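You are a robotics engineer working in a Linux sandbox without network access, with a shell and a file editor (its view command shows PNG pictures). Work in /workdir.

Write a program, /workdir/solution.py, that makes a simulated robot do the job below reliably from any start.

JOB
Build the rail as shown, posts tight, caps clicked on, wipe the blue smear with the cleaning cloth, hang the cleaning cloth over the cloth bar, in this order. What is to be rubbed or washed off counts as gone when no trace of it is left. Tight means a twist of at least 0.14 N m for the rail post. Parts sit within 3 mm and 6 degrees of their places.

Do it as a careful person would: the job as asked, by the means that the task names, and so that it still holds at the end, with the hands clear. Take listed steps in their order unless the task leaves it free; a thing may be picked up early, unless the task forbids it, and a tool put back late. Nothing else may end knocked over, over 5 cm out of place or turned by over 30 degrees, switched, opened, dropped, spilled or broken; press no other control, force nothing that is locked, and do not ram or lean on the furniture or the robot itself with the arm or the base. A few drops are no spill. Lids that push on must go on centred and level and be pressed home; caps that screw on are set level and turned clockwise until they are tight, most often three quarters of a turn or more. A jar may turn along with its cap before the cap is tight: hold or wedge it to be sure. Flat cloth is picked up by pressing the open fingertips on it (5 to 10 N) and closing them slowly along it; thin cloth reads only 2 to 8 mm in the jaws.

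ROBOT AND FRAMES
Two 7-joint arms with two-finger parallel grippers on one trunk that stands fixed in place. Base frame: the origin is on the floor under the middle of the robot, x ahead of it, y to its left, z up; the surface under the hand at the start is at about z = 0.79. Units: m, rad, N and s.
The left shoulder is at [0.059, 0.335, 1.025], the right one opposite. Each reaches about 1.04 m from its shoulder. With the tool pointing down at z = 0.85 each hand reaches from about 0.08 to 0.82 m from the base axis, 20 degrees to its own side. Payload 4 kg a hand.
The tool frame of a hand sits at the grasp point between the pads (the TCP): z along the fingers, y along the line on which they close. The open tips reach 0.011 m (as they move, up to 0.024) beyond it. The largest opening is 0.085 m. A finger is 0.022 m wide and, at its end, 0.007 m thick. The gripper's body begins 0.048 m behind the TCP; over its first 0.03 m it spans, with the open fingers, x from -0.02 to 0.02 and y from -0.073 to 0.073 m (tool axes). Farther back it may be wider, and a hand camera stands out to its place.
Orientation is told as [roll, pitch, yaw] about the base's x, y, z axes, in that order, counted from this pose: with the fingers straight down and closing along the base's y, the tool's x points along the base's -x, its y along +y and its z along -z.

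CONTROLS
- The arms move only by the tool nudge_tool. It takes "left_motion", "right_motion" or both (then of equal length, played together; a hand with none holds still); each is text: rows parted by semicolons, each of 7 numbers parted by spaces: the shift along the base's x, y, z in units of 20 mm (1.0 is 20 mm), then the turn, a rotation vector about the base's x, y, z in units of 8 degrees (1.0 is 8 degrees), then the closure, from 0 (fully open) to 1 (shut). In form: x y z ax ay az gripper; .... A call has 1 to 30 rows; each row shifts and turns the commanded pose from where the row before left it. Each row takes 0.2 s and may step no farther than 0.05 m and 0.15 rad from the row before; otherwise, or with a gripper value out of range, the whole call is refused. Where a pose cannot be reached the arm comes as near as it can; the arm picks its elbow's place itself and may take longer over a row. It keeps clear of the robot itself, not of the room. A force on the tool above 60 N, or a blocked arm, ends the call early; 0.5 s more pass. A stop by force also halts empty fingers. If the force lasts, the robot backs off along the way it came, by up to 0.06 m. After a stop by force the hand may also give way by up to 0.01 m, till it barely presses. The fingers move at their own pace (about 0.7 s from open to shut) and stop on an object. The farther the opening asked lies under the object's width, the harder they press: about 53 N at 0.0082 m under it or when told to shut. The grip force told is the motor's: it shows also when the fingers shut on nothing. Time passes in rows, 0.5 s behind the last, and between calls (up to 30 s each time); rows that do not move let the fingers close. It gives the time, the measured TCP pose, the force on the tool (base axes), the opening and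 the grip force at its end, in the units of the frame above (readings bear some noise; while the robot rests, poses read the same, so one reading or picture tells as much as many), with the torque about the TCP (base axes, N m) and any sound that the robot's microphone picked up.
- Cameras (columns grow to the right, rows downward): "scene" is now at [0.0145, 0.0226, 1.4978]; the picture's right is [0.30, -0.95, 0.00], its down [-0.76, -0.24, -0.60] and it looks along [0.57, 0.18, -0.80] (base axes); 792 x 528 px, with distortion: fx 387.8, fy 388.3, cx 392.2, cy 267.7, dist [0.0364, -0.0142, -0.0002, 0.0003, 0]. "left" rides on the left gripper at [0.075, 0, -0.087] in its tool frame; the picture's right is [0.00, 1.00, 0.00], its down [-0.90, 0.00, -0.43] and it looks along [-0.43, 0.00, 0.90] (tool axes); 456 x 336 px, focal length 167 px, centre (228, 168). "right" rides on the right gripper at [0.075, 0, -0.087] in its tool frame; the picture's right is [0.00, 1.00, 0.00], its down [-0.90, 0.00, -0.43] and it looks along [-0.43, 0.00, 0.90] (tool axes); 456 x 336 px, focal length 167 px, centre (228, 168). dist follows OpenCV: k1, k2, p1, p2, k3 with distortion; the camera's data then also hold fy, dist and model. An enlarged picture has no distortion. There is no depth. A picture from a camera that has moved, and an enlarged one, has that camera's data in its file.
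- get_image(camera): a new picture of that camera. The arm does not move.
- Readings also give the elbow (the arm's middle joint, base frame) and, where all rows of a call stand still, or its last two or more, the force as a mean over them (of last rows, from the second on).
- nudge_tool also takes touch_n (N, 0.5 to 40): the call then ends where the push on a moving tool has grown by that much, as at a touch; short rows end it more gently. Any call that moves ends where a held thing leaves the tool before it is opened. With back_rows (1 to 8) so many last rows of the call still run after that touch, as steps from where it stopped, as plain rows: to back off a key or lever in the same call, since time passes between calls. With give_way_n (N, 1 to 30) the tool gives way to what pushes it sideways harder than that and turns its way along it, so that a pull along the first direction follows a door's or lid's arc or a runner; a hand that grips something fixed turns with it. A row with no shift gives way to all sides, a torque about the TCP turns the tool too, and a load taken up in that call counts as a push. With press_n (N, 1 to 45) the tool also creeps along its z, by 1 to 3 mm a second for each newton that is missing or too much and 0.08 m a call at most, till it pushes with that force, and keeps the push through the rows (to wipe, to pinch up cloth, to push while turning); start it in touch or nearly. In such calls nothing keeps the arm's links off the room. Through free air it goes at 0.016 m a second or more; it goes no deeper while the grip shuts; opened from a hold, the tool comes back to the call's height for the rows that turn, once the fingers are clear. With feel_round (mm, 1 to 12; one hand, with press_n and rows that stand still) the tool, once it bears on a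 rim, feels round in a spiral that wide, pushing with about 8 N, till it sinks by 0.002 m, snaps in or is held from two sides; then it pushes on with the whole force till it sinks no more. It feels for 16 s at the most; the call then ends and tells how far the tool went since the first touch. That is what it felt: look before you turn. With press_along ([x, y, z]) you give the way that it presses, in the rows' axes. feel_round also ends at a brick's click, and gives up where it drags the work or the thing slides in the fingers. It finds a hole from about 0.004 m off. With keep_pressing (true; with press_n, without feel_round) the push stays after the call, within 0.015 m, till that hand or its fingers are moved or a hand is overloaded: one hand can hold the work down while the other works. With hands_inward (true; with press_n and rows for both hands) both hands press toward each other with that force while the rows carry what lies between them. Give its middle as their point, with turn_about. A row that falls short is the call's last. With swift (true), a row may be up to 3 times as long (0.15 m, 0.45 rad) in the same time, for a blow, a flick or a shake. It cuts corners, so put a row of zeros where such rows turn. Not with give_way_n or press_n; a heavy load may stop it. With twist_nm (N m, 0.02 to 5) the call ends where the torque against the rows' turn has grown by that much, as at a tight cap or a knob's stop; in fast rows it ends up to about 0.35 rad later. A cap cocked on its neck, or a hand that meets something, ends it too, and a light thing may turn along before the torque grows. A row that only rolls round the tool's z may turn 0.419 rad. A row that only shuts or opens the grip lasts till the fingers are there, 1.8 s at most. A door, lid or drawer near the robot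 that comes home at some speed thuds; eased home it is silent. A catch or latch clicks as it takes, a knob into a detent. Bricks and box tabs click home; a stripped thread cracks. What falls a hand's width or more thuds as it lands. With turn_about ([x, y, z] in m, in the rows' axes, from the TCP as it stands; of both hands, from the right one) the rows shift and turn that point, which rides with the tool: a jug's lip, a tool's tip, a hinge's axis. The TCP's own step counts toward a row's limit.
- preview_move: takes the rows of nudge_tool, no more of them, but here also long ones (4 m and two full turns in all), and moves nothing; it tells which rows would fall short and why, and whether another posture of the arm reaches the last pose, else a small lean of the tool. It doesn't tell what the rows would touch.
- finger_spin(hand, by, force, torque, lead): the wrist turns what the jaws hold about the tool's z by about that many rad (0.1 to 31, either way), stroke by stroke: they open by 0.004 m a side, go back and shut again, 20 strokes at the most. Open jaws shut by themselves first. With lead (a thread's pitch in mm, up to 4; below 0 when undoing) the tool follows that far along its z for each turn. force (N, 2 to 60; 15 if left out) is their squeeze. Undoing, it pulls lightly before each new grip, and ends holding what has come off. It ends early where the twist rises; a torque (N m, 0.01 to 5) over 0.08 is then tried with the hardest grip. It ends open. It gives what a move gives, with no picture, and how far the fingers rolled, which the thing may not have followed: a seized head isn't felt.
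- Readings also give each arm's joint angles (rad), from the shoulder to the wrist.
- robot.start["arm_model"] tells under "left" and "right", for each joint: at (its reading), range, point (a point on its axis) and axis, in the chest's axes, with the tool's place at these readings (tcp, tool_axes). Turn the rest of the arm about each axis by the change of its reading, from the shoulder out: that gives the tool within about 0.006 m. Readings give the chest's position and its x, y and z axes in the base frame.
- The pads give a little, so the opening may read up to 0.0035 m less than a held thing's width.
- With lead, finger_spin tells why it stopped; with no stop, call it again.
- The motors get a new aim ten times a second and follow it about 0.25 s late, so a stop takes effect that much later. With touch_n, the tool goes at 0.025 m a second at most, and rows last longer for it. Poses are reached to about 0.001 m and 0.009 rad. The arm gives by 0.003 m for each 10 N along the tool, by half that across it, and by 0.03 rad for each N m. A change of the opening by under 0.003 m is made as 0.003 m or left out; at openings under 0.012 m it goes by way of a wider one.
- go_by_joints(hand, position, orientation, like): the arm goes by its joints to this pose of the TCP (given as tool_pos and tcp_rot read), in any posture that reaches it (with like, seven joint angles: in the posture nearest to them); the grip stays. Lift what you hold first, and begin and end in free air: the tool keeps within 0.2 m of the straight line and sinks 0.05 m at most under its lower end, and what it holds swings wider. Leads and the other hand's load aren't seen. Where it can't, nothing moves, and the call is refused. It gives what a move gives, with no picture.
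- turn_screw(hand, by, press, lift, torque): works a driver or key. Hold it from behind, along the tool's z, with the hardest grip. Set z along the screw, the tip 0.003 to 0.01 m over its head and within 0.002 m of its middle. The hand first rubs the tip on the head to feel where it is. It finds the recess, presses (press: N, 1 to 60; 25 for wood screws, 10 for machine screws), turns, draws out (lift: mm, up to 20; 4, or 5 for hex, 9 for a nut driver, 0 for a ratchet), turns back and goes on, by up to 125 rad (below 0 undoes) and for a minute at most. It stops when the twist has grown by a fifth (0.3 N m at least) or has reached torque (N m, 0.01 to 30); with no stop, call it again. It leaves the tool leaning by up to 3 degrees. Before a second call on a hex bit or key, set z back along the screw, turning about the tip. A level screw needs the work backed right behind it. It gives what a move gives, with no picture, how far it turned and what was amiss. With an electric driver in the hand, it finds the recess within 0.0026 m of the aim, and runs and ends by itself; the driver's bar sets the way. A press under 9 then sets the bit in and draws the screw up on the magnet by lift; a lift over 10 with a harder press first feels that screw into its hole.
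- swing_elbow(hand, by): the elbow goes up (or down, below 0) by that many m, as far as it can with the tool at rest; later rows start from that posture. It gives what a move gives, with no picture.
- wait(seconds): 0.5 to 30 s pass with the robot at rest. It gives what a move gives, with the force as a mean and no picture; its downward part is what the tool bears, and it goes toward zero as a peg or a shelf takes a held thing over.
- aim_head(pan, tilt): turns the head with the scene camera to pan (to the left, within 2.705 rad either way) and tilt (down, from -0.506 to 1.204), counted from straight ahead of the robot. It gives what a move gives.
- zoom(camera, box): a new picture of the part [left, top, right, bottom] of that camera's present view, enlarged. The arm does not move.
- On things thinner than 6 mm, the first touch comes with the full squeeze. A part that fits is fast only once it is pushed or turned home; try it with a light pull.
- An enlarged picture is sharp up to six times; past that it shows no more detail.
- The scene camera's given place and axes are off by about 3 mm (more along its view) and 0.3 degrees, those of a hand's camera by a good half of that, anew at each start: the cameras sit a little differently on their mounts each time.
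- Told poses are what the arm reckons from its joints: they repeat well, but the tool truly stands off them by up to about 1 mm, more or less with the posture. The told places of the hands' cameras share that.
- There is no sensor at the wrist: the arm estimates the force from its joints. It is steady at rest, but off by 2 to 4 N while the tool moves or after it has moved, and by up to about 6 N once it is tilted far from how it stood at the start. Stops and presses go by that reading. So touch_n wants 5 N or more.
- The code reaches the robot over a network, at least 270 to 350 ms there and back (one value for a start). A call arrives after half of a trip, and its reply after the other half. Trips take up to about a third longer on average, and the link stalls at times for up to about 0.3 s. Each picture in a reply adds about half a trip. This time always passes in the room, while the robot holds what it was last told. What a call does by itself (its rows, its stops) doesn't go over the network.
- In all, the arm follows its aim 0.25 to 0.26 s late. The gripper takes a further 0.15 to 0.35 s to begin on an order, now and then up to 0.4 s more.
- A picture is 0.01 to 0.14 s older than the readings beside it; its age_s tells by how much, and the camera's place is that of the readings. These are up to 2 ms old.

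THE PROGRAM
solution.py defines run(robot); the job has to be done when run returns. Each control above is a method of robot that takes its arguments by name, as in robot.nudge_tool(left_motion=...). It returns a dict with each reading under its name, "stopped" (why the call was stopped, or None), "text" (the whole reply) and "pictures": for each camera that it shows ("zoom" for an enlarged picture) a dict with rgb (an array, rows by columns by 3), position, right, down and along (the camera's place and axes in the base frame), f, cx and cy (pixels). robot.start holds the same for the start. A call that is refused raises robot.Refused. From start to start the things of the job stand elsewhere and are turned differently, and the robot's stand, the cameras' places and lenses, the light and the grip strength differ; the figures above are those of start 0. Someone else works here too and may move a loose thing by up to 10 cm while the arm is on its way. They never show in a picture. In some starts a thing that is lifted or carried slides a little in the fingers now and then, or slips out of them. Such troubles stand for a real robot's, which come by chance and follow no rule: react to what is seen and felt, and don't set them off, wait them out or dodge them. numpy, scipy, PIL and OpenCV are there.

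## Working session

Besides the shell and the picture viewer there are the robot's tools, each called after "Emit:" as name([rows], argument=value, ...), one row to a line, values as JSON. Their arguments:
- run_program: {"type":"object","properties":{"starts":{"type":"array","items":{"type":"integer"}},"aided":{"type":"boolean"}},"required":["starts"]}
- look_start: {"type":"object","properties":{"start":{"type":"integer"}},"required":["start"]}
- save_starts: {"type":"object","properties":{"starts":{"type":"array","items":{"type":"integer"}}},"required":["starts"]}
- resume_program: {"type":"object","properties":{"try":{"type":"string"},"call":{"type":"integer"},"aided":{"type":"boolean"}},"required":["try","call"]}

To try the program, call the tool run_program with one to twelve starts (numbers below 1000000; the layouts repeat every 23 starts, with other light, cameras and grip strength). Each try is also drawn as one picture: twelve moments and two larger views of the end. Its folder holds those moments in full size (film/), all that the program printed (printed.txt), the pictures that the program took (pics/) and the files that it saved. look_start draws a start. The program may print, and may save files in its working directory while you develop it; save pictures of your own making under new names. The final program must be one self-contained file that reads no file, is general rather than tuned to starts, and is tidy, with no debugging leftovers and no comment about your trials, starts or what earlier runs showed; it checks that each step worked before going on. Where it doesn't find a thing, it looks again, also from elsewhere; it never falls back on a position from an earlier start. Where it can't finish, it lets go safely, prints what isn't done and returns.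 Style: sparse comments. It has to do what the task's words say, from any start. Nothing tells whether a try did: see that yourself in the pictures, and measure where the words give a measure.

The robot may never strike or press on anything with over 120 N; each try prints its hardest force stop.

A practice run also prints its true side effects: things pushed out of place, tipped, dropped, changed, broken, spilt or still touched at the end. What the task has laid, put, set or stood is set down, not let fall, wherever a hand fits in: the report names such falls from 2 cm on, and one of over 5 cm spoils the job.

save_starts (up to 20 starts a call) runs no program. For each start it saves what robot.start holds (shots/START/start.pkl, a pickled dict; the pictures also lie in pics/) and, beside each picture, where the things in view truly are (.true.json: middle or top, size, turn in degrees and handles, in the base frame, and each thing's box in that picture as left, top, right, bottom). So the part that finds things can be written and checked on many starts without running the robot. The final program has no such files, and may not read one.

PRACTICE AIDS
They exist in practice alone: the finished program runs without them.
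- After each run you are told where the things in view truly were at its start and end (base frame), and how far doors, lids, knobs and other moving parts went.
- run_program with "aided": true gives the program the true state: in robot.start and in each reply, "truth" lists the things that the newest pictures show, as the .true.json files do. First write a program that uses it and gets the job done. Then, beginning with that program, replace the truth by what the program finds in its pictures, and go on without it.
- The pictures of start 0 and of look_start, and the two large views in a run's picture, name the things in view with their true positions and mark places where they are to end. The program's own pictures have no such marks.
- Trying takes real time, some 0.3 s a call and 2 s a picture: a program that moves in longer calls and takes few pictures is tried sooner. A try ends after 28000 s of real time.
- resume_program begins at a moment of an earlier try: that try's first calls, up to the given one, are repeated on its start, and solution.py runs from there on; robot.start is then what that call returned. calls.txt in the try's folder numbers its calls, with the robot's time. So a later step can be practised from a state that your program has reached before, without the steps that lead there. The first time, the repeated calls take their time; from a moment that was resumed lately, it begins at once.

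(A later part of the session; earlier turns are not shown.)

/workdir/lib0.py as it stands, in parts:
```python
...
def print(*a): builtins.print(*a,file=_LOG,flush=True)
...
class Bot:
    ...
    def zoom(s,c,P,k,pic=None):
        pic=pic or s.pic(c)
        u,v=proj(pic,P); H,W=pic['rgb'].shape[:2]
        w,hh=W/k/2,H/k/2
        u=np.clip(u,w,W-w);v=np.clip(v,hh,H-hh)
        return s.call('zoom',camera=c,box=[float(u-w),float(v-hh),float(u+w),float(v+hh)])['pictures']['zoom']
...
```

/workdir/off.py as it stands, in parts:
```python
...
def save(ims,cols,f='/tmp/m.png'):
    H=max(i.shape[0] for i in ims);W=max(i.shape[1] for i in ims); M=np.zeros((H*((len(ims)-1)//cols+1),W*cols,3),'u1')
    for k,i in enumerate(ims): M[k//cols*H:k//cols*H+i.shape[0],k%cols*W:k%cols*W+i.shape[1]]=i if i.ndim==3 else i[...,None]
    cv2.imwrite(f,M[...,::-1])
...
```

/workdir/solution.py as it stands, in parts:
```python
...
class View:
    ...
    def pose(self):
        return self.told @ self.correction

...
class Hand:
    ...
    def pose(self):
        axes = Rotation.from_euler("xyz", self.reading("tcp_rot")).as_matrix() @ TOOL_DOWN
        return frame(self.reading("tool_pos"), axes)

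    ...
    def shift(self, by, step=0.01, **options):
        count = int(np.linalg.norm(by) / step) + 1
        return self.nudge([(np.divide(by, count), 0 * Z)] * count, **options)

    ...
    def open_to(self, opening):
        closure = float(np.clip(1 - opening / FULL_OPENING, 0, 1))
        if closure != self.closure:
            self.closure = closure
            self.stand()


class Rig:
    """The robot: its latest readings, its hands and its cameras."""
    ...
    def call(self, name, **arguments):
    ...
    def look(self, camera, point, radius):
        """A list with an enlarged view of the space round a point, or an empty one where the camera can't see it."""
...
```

View /workdir/smear041.png

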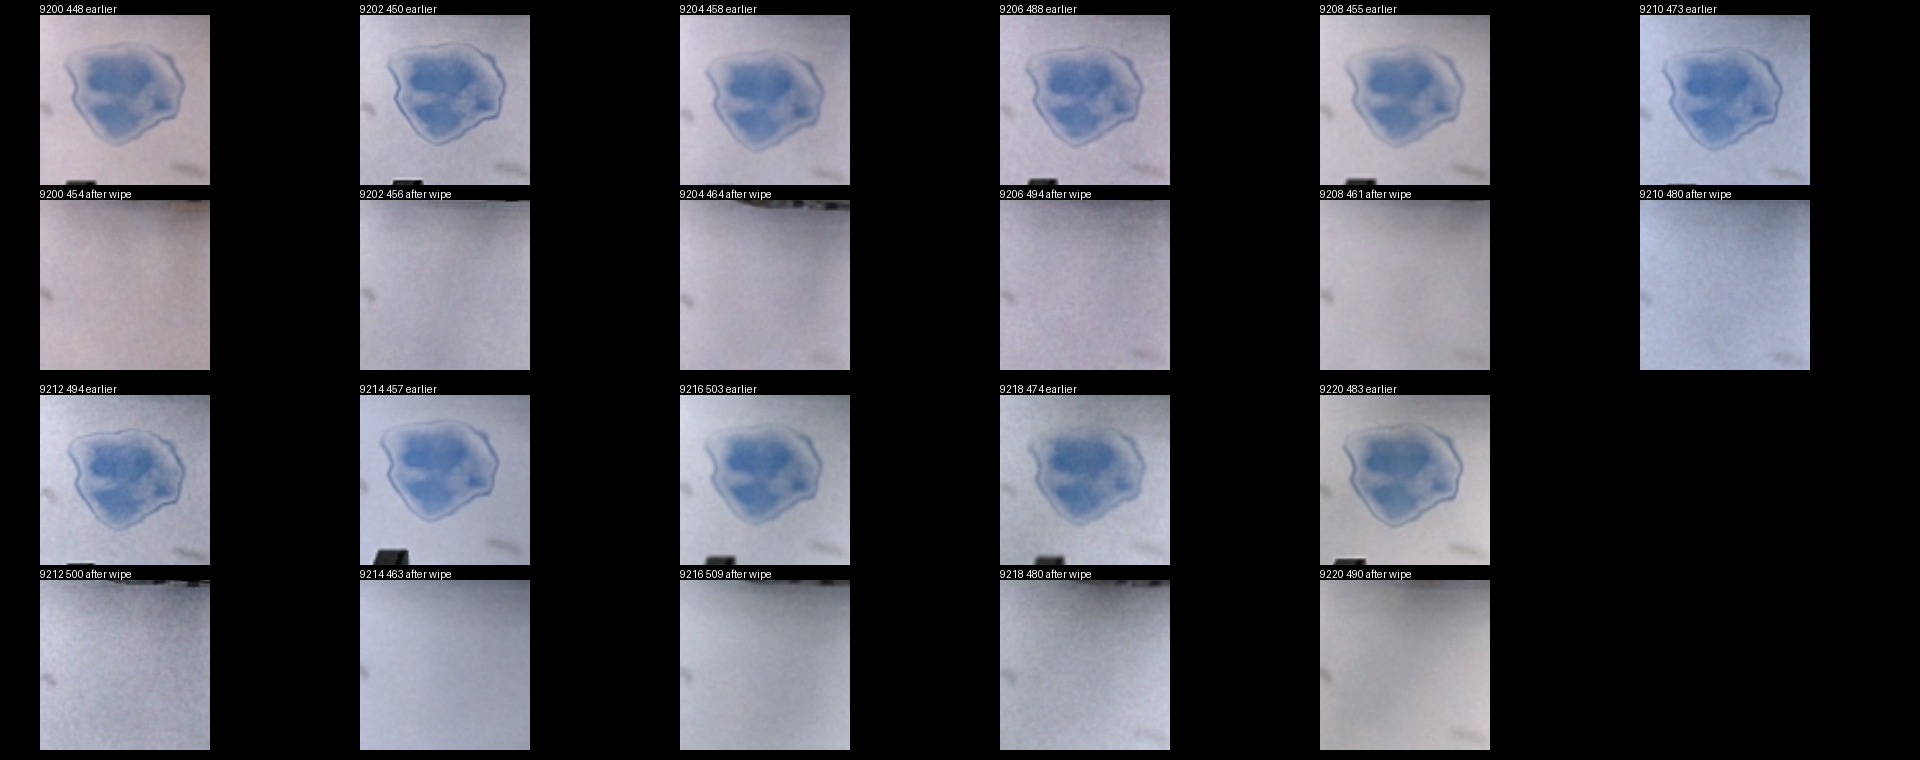

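View /workdir/hang041.png

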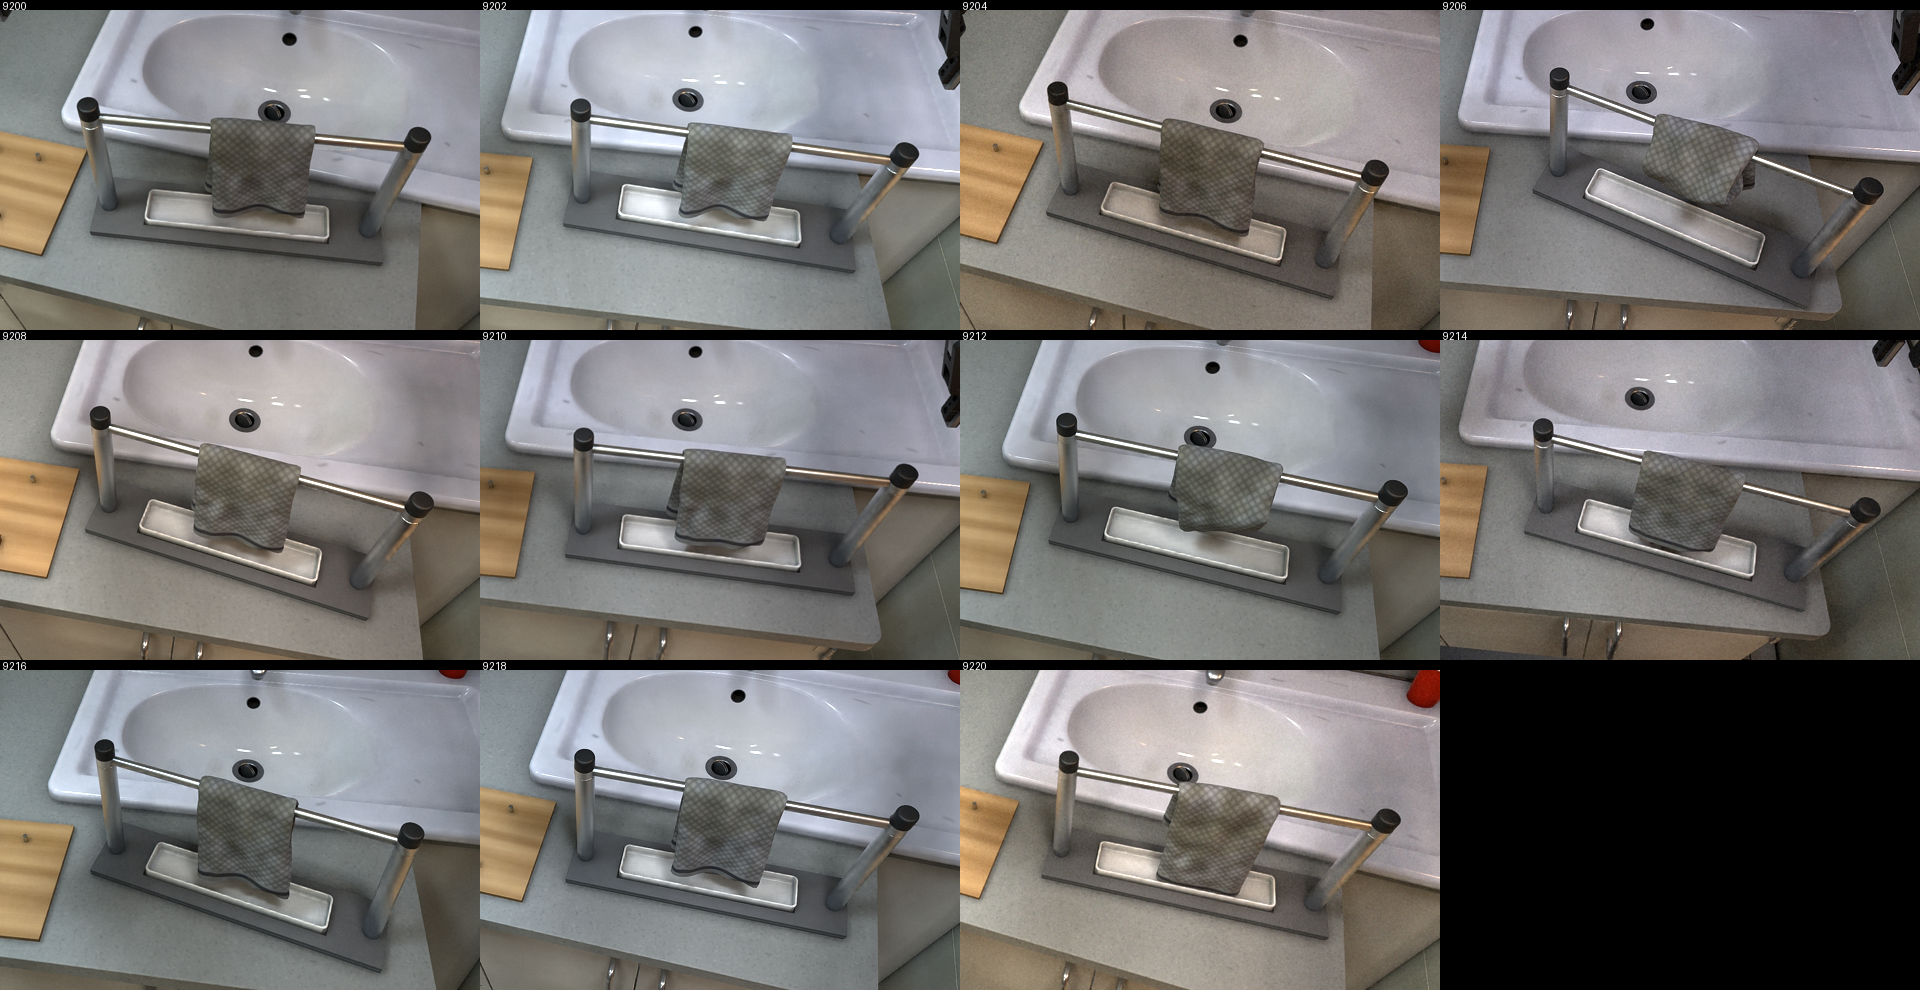

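```bash
cd /workdir && python3 - <<'E'
import glob, numpy as np
from PIL import Image, ImageDraw
W=Image.new('RGB',(4*450,3*320))
for r,s in enumerate((9220,9218,9208)):
    fs=sorted(glob.glob(f'runs/041_start{s}/pics/*zoom.png'))
    for c,f in enumerate([fs[-7],fs[-6],fs[-2],fs[-1]]):
        im=Image.open(f).convert('RGB').resize((450,305)); im=Image.fromarray(np.clip(np.array(im)*1.5,0,255).astype(np.uint8))
        W.paste(im,(c*450,r*320+14)); ImageDraw.Draw(W).text((c*450+3,r*320+2),f'{s} {f[-12:-9]}')
W.save('cmp9220.png')
E
for s in 9220 9218 9208; do tail -20 runs/041_start$s/calls.txt | awk '{printf "%s:%.1f ", substr($4,1,1), $2-p; p=$2} END{print ""}'; done; ls runs/041_start9220/film; cat dev.py | head -70
```

```text
n:842.1 z:0.3 n:1.6 n:2.2 n:3.3 n:1.8 n:1.3 n:2.7 z:0.3 z:0.4 n:5.0 z:0.2 z:0.5 z:0.6 n:3.0 n:3.2 n:1.4 n:4.0 w:4.8 z:0.3 
n:890.6 z:0.4 n:1.8 n:2.2 n:3.5 n:2.8 n:1.2 n:2.8 z:0.3 z:0.6 n:4.9 z:0.4 z:0.5 z:0.6 n:3.1 n:3.5 n:1.4 n:3.9 w:4.9 z:0.4 
n:825.8 z:0.3 n:1.7 n:3.0 n:3.4 n:1.7 n:1.2 n:2.6 z:0.3 z:0.5 n:5.1 z:0.4 z:0.4 z:0.6 n:3.1 n:3.2 n:1.6 n:3.7 w:4.8 z:0.3 
00_0s.png
01_25s.png
02_43s.png
03_80s.png
04_106s.png
05_137s.png
06_175s.png
07_217s.png
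08_377s.png
09_604s.png
10_747s.png
11_879s.png


# ================================================================ DEV HARNESS
import pickle, time, traceback, sys, functools
np.set_printoptions(precision=4, suppress=True, linewidth=200)
_LOG = open('log.txt', 'w'); _G = {'n': 0, 'calls': 0, 'depth': 0}; _FITS = []; _VIEWS = []
def log(*a): print(f"[{_G['calls']} {_G['rig'].state['time'] if 'rig' in _G else 0:.0f}s]" + ' ' * _G['depth'], *a, file=_LOG, flush=True)
def ps(p): return 'None' if p is None else f"({p[0,3]*1000:.1f} {p[1,3]*1000:.1f} {p[2,3]*1000:.1f} yaw {np.degrees(heading(p[:3,0])):.1f} tilt {np.degrees(angle_between(p[:3,2],Z)):.1f})"
def _short(a):
    if isinstance(a, np.ndarray) and a.shape == (4, 4): return ps(a)
    if isinstance(a, Part): return a.shape.name
    if isinstance(a, Shape): return a.name
    if isinstance(a, Handling): return f'{a.shape.name} w{a.width}'
    if isinstance(a, Fit): return f"{ps(a.pose)} q={a.quality:.2f}"
    if isinstance(a, (float, np.floating)): return f"{a:.4f}"
    if isinstance(a, (str, int, bool, np.bool_)) or a is None: return str(a)
    if isinstance(a, np.ndarray) and a.size < 10: return str(a).replace('\n', '')
    if isinstance(a, (tuple, list)) and len(a) < 7: return '[' + ' '.join(_short(x) for x in a) + ']'
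    return '.'
def _trace(owner, name):
    f = owner[name] if isinstance(owner, dict) else getattr(owner, name)
    @functools.wraps(f)
    def g(*a, **k):
        log(name, *[x for x in map(_short, a) if x != '.']); _G['depth'] += 1; t = time.process_time()
        try:
            r = f(*a, **k)
            if r is not None: log('->', _short(r), f'cpu {time.process_time()-t:.1f}')
            return r
        finally: _G['depth'] -= 1
    if isinstance(owner, dict): owner[name] = g
    else: setattr(owner, name, g)
def _vid(v):
    if not hasattr(v, 'n'):
        v.n = len(_VIEWS); _VIEWS.append((cv2.imencode('.png', v.rgb)[1], v.told, v.f, v.centre, [(s.pose, s.half, s.is_round) for s in v.blockers]))
    return v.n, v.correction.copy()
_fit = fit
def fit(shape, pose, views, spread, about=None, blockers=(), **k):
    r = _fit(shape, pose, views, spread, about, blockers, **k); who = sys._getframe(1).f_code.co_name
    if who not in ('fitted', 'candidates', '<genexpr>', '<listcomp>', '<lambda>') and not (who == 'recognise' and shape is CAP):
        _FITS.append(dict(who=who, shape=shape.name, nsolids=len(shape.solids), pose=pose, views=[_vid(v) for v in views], spread=spread, about=about, blockers=[(s.pose, s.half, s.is_round) for s in blockers], out=r.pose, q=r.quality))
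        log(f'fit#{len(_FITS)-1} {who} {shape.name} v{len(views)} {ps(r.pose)} d={np.round((r.pose-pose)[:3,3]*1000,1)} q={r.quality:.2f}')
    return r
_recognise = recognise
def recognise(shape, guess, views, blockers=()):
    r = _recognise(shape, guess, views, blockers)
    if True:
        _FITS.append(dict(who='recognise', shape=shape.name, nsolids=1, pose=guess, views=[_vid(v) for v in views], spread=None, about=None, blockers=[(s.pose, s.half, s.is_round) for s in blockers], out=r.pose, q=r.quality))
        log(f'fit#{len(_FITS)-1} recognise {shape.name} v{len(views)} {ps(r.pose)} q={r.quality:.2f}')
    return r
_cand = Workplace.candidates
def _c(self, part, views):
    _FITS.append(dict(who='candidates', shape=part.shape.name, nsolids=1, pose=None, views=[_vid(v) for v in views], spread=None, about=None, blockers=[(s.pose, s.half, s.is_round) for s in self.things(part)], out=None, q=0, basin=self.basin)); return _cand(self, part, views)
Workplace.candidates = _c
_cloth_on = cloth_on
def cloth_on(views, grid, blockers=()):
    r = _cloth_on(views, grid, blockers); keep('cloth', views, grid=grid.astype('f4'), pts=r)
    log(f'cloth#{len(_FITS)-1}', len(r), *((r.mean(0), r.min(0), r.max(0)) if len(r) else ())); return r
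_blue = blueness
def blueness(*a):
    r = _blue(*a); log('blue', np.nanmax(r), np.isnan(r).mean()); return r
_call = Rig.call
def _logged(self, name, **k):
    _G['rig'] = self; r = _call(self, name, **k); _G['calls'] += 1
    if name not in ('zoom', 'get_image'):
        ex = [l for l in r['text'].split('\n') if l and not l.startswith(('left_', 'right_', 'chest', 'head', 'time', 'left joints allow', 'right joints allow', 'truth'))]
        h = k.get('hand') or ('left' if 'left_motion' in k else 'right'); H = self.hands[h]
        log(f"~ {name[:5]} {h[0]} {ps(H.pose)} F{H.reading('ft_force')} w{H.opening:.4f} g{H.reading('grasp_force')} q{np.round(H.reading('joint angles'),1)} e{np.round(H.reading('elbow'),2)}", {a: b for a, b in k.items() if 'motion' not in a} or '')
        for l in ex: log('!', l[:150])
    return r
Rig.call = _logged
```

View /workdir/cmp9220.png

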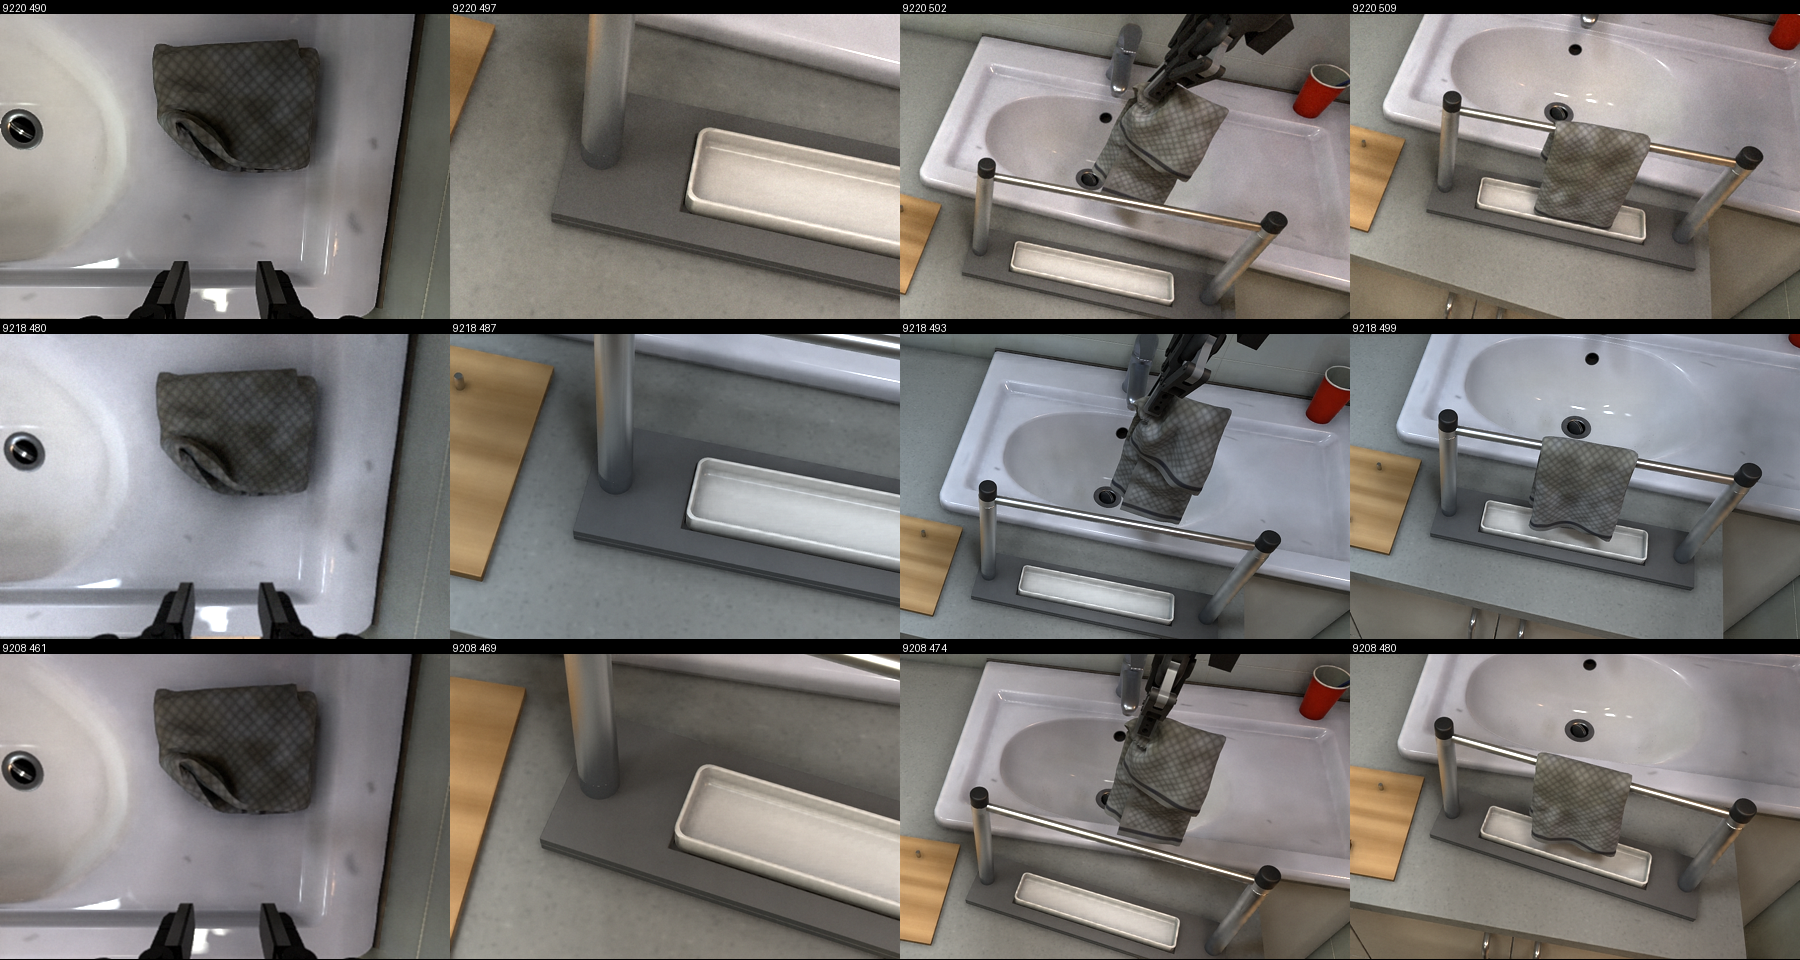

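```bash
cd /workdir && cmp solution.py solution_039.py && cat > d_rel.py <<'E'


def run(robot):
    rig = Rig(robot)
    hand = rig.hands["right"]
    hand.closure = 1.0
    def show(tag):
        reply = rig.call("get_image", camera="right")
        rig.look("scene", np.array([0.477, -0.075, 0.92]), 0.17)
        cloth = [t for t in rig.state.get("truth", []) if "cleaning" in str(t)[:80]]
        print(tag, np.round(hand.pose[:3, 3], 3), round(hand.opening, 4), str(cloth)[:420])
    show("held")
    hand.open_to(0.03)
    show("open")
    hand.shift(0.03 * Z, step=0.03)
    show("up3")
    hand.shift(0.04 * Z, step=0.04)
    show("up7")
    rig.call("wait", seconds=4)
    show("end")
E
./mk d_rel.py
```

```text
unused: ['STUD_TOP']
unused methods: []
long lines: []
1861 solution.py
```

Emit:
resume_program(try="041_start9220", call=460, aided=true)

```text
start 9220: the program ran to its end; ended at 883 s after 17 calls; force stops 0; side effects: none; picture: runs/042_start9220/film.png
truly, at the start (base frame, m): rail foot middle [0.477, -0.075, 0.804], turned -87.0 degrees; cloth bar middle [0.38, 0.41, 0.814], turned -90.0 degrees; drip tray middle [0.444, 0.41, 0.807], turned -90.0 degrees; rail post middle [0.508, 0.34, 0.899], turned -90.0 degrees; end cap middle [0.561, 0.374, 0.798], turned -88.0 degrees; rail post middle [0.508, 0.27, 0.899], turned -90.0 degrees; end cap middle [0.542, 0.478, 0.806], turned -54.0 degrees; cleaning cloth middle [0.814, -0.401, 0.808], its own corners [[0.847, -0.413, 0.801], [0.834, -0.437, 0.812], [0.771, -0.425, 0.81], [0.764, -0.412, 0.798]], 15% lying open; blue smear middle [0.705, -0.385, 0.794], turned -90.0 degrees; parts board middle [0.45, 0.41, 0.801], turned -90.0 degrees
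truly, at the end (base frame, m): rail foot middle [0.477, -0.075, 0.804], turned -87.0 degrees; cloth bar middle [0.477, -0.075, 0.99], turned -87.0 degrees; drip tray middle [0.477, -0.075, 0.807], turned -87.0 degrees; rail post middle [0.466, 0.111, 0.906], turned -114.0 degrees; end cap middle [0.466, 0.111, 1.005], turned -121.0 degrees; rail post middle [0.488, -0.261, 0.906], turned -144.0 degrees; end cap middle [0.488, -0.261, 1.005], turned -177.0 degrees; cleaning cloth middle [0.477, -0.091, 0.921], its own corners [[0.48, -0.06, 0.877], [0.477, -0.067, 0.809], [0.473, -0.143, 0.81], [0.501, -0.126, 0.879]], 6% lying open; parts board middle [0.45, 0.41, 0.801], turned -90.0 degrees
truly, parts that move: right mirror door turns from 0 (shut) to 105 (open) degrees: 0 at the start, 0 to 0 on the way, 0 at the end; top drawer slides from 0 (shut) to 420 (open) mm: 0 at the start, 0 to 0 on the way, 0 at the end; middle drawer slides from 0 (shut) to 420 (open) mm: 0 at the start, 0 to 0 on the way, 0 at the end; flip plug turns from 0 (shut) to 90 (open) degrees: 90 at the start, 90 to 90 on the way, 90 at the end; right cupboard door turns from 0 (shut) to 100 (open) degrees: 0 at the start, 0 to 0 on the way, 0 at the end; tap lever turns from 0 (shut) to 24 (open) degrees: -0 at the start, -0 to -0 on the way, -0 at the end
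held [ 0.438 -0.055  1.019] 0.0076 [{'name': 'cleaning cloth', 'centre': [0.467, -0.088, 0.961], 'corners': [[0.514, -0.133, 0.926], [0.494, -0.019, 0.866], [0.436, -0.03, 0.993], [0.421, -0.136, 1.013]], 'top_z': 1.027, 'own_corners': [[0.47, -0.053, 0.862], [0.481, -0.075, 0.996], [0.468, -0.119, 0.924], [0.501, -0.123, 0.858]], 'lies_open': 0.09}]
open [ 0.438 -0.055  1.02 ] 0.0302 [{'name': 'cleaning cloth', 'centre': [0.476, -0.091, 0.921], 'corners': [[0.507, -0.143, 0.885], [0.504, -0.024, 0.889], [0.462, -0.03, 0.986], [0.462, -0.15, 0.82]], 'top_z': 1.005, 'own_corners': [[0.479, -0.06, 0.877], [0.476, -0.067, 0.809], [0.473, -0.142, 0.81], [0.496, -0.126, 0.878]], 'lies_open': 0.06}]
up3 [ 0.438 -0.055  1.05 ] 0.0302 [{'name': 'cleaning cloth', 'centre': [0.477, -0.091, 0.921], 'corners': [[0.512, -0.142, 0.886], [0.506, -0.024, 0.889], [0.462, -0.03, 0.986], [0.462, -0.15, 0.82]], 'top_z': 1.005, 'own_corners': [[0.48, -0.06, 0.877], [0.477, -0.067, 0.809], [0.473, -0.143, 0.81], [0.501, -0.126, 0.879]], 'lies_open': 0.06}]
up7 [ 0.438 -0.056  1.09 ] 0.0302 [{'name': 'cleaning cloth', 'centre': [0.477, -0.091, 0.921], 'corners': [[0.512, -0.142, 0.886], [0.506, -0.024, 0.889], [0.462, -0.03, 0.986], [0.462, -0.15, 0.82]], 'top_z': 1.005, 'own_corners': [[0.48, -0.06, 0.877], [0.477, -0.067, 0.809], [0.473, -0.143, 0.81], [0.501, -0.126, 0.879]], 'lies_open': 0.06}]
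end [ 0.438 -0.056  1.09 ] 0.0302 [{'name': 'cleaning cloth', 'centre': [0.477, -0.091, 0.921], 'corners': [[0.512, -0.142, 0.886], [0.506, -0.024, 0.889], [0.462, -0.03, 0.986], [0.462, -0.15, 0.82]], 'top_z': 1.005, 'own_corners': [[0.48, -0.06, 0.877], [0.477, -0.067, 0.809], [0.473, -0.143, 0.81], [0.501, -0.126, 0.879]], 'lies_open': 0.06}]
```

```bash
cd /workdir && ./mk && cmp solution.py solution_039.py && echo restored; ls runs | tail -1; ls runs/$(ls runs | tail -1)/pics | grep png | tail -16
```

```text
unused: ['STUD_TOP']
unused methods: []
long lines: []
1841 solution.py
restored
042_start9220
506_scene.png
507_left.png
508_right.png
509_right.png
510_zoom.png
512_right.png
513_zoom.png
515_right.png
516_zoom.png
518_right.png
519_zoom.png
521_right.png
522_zoom.png
```

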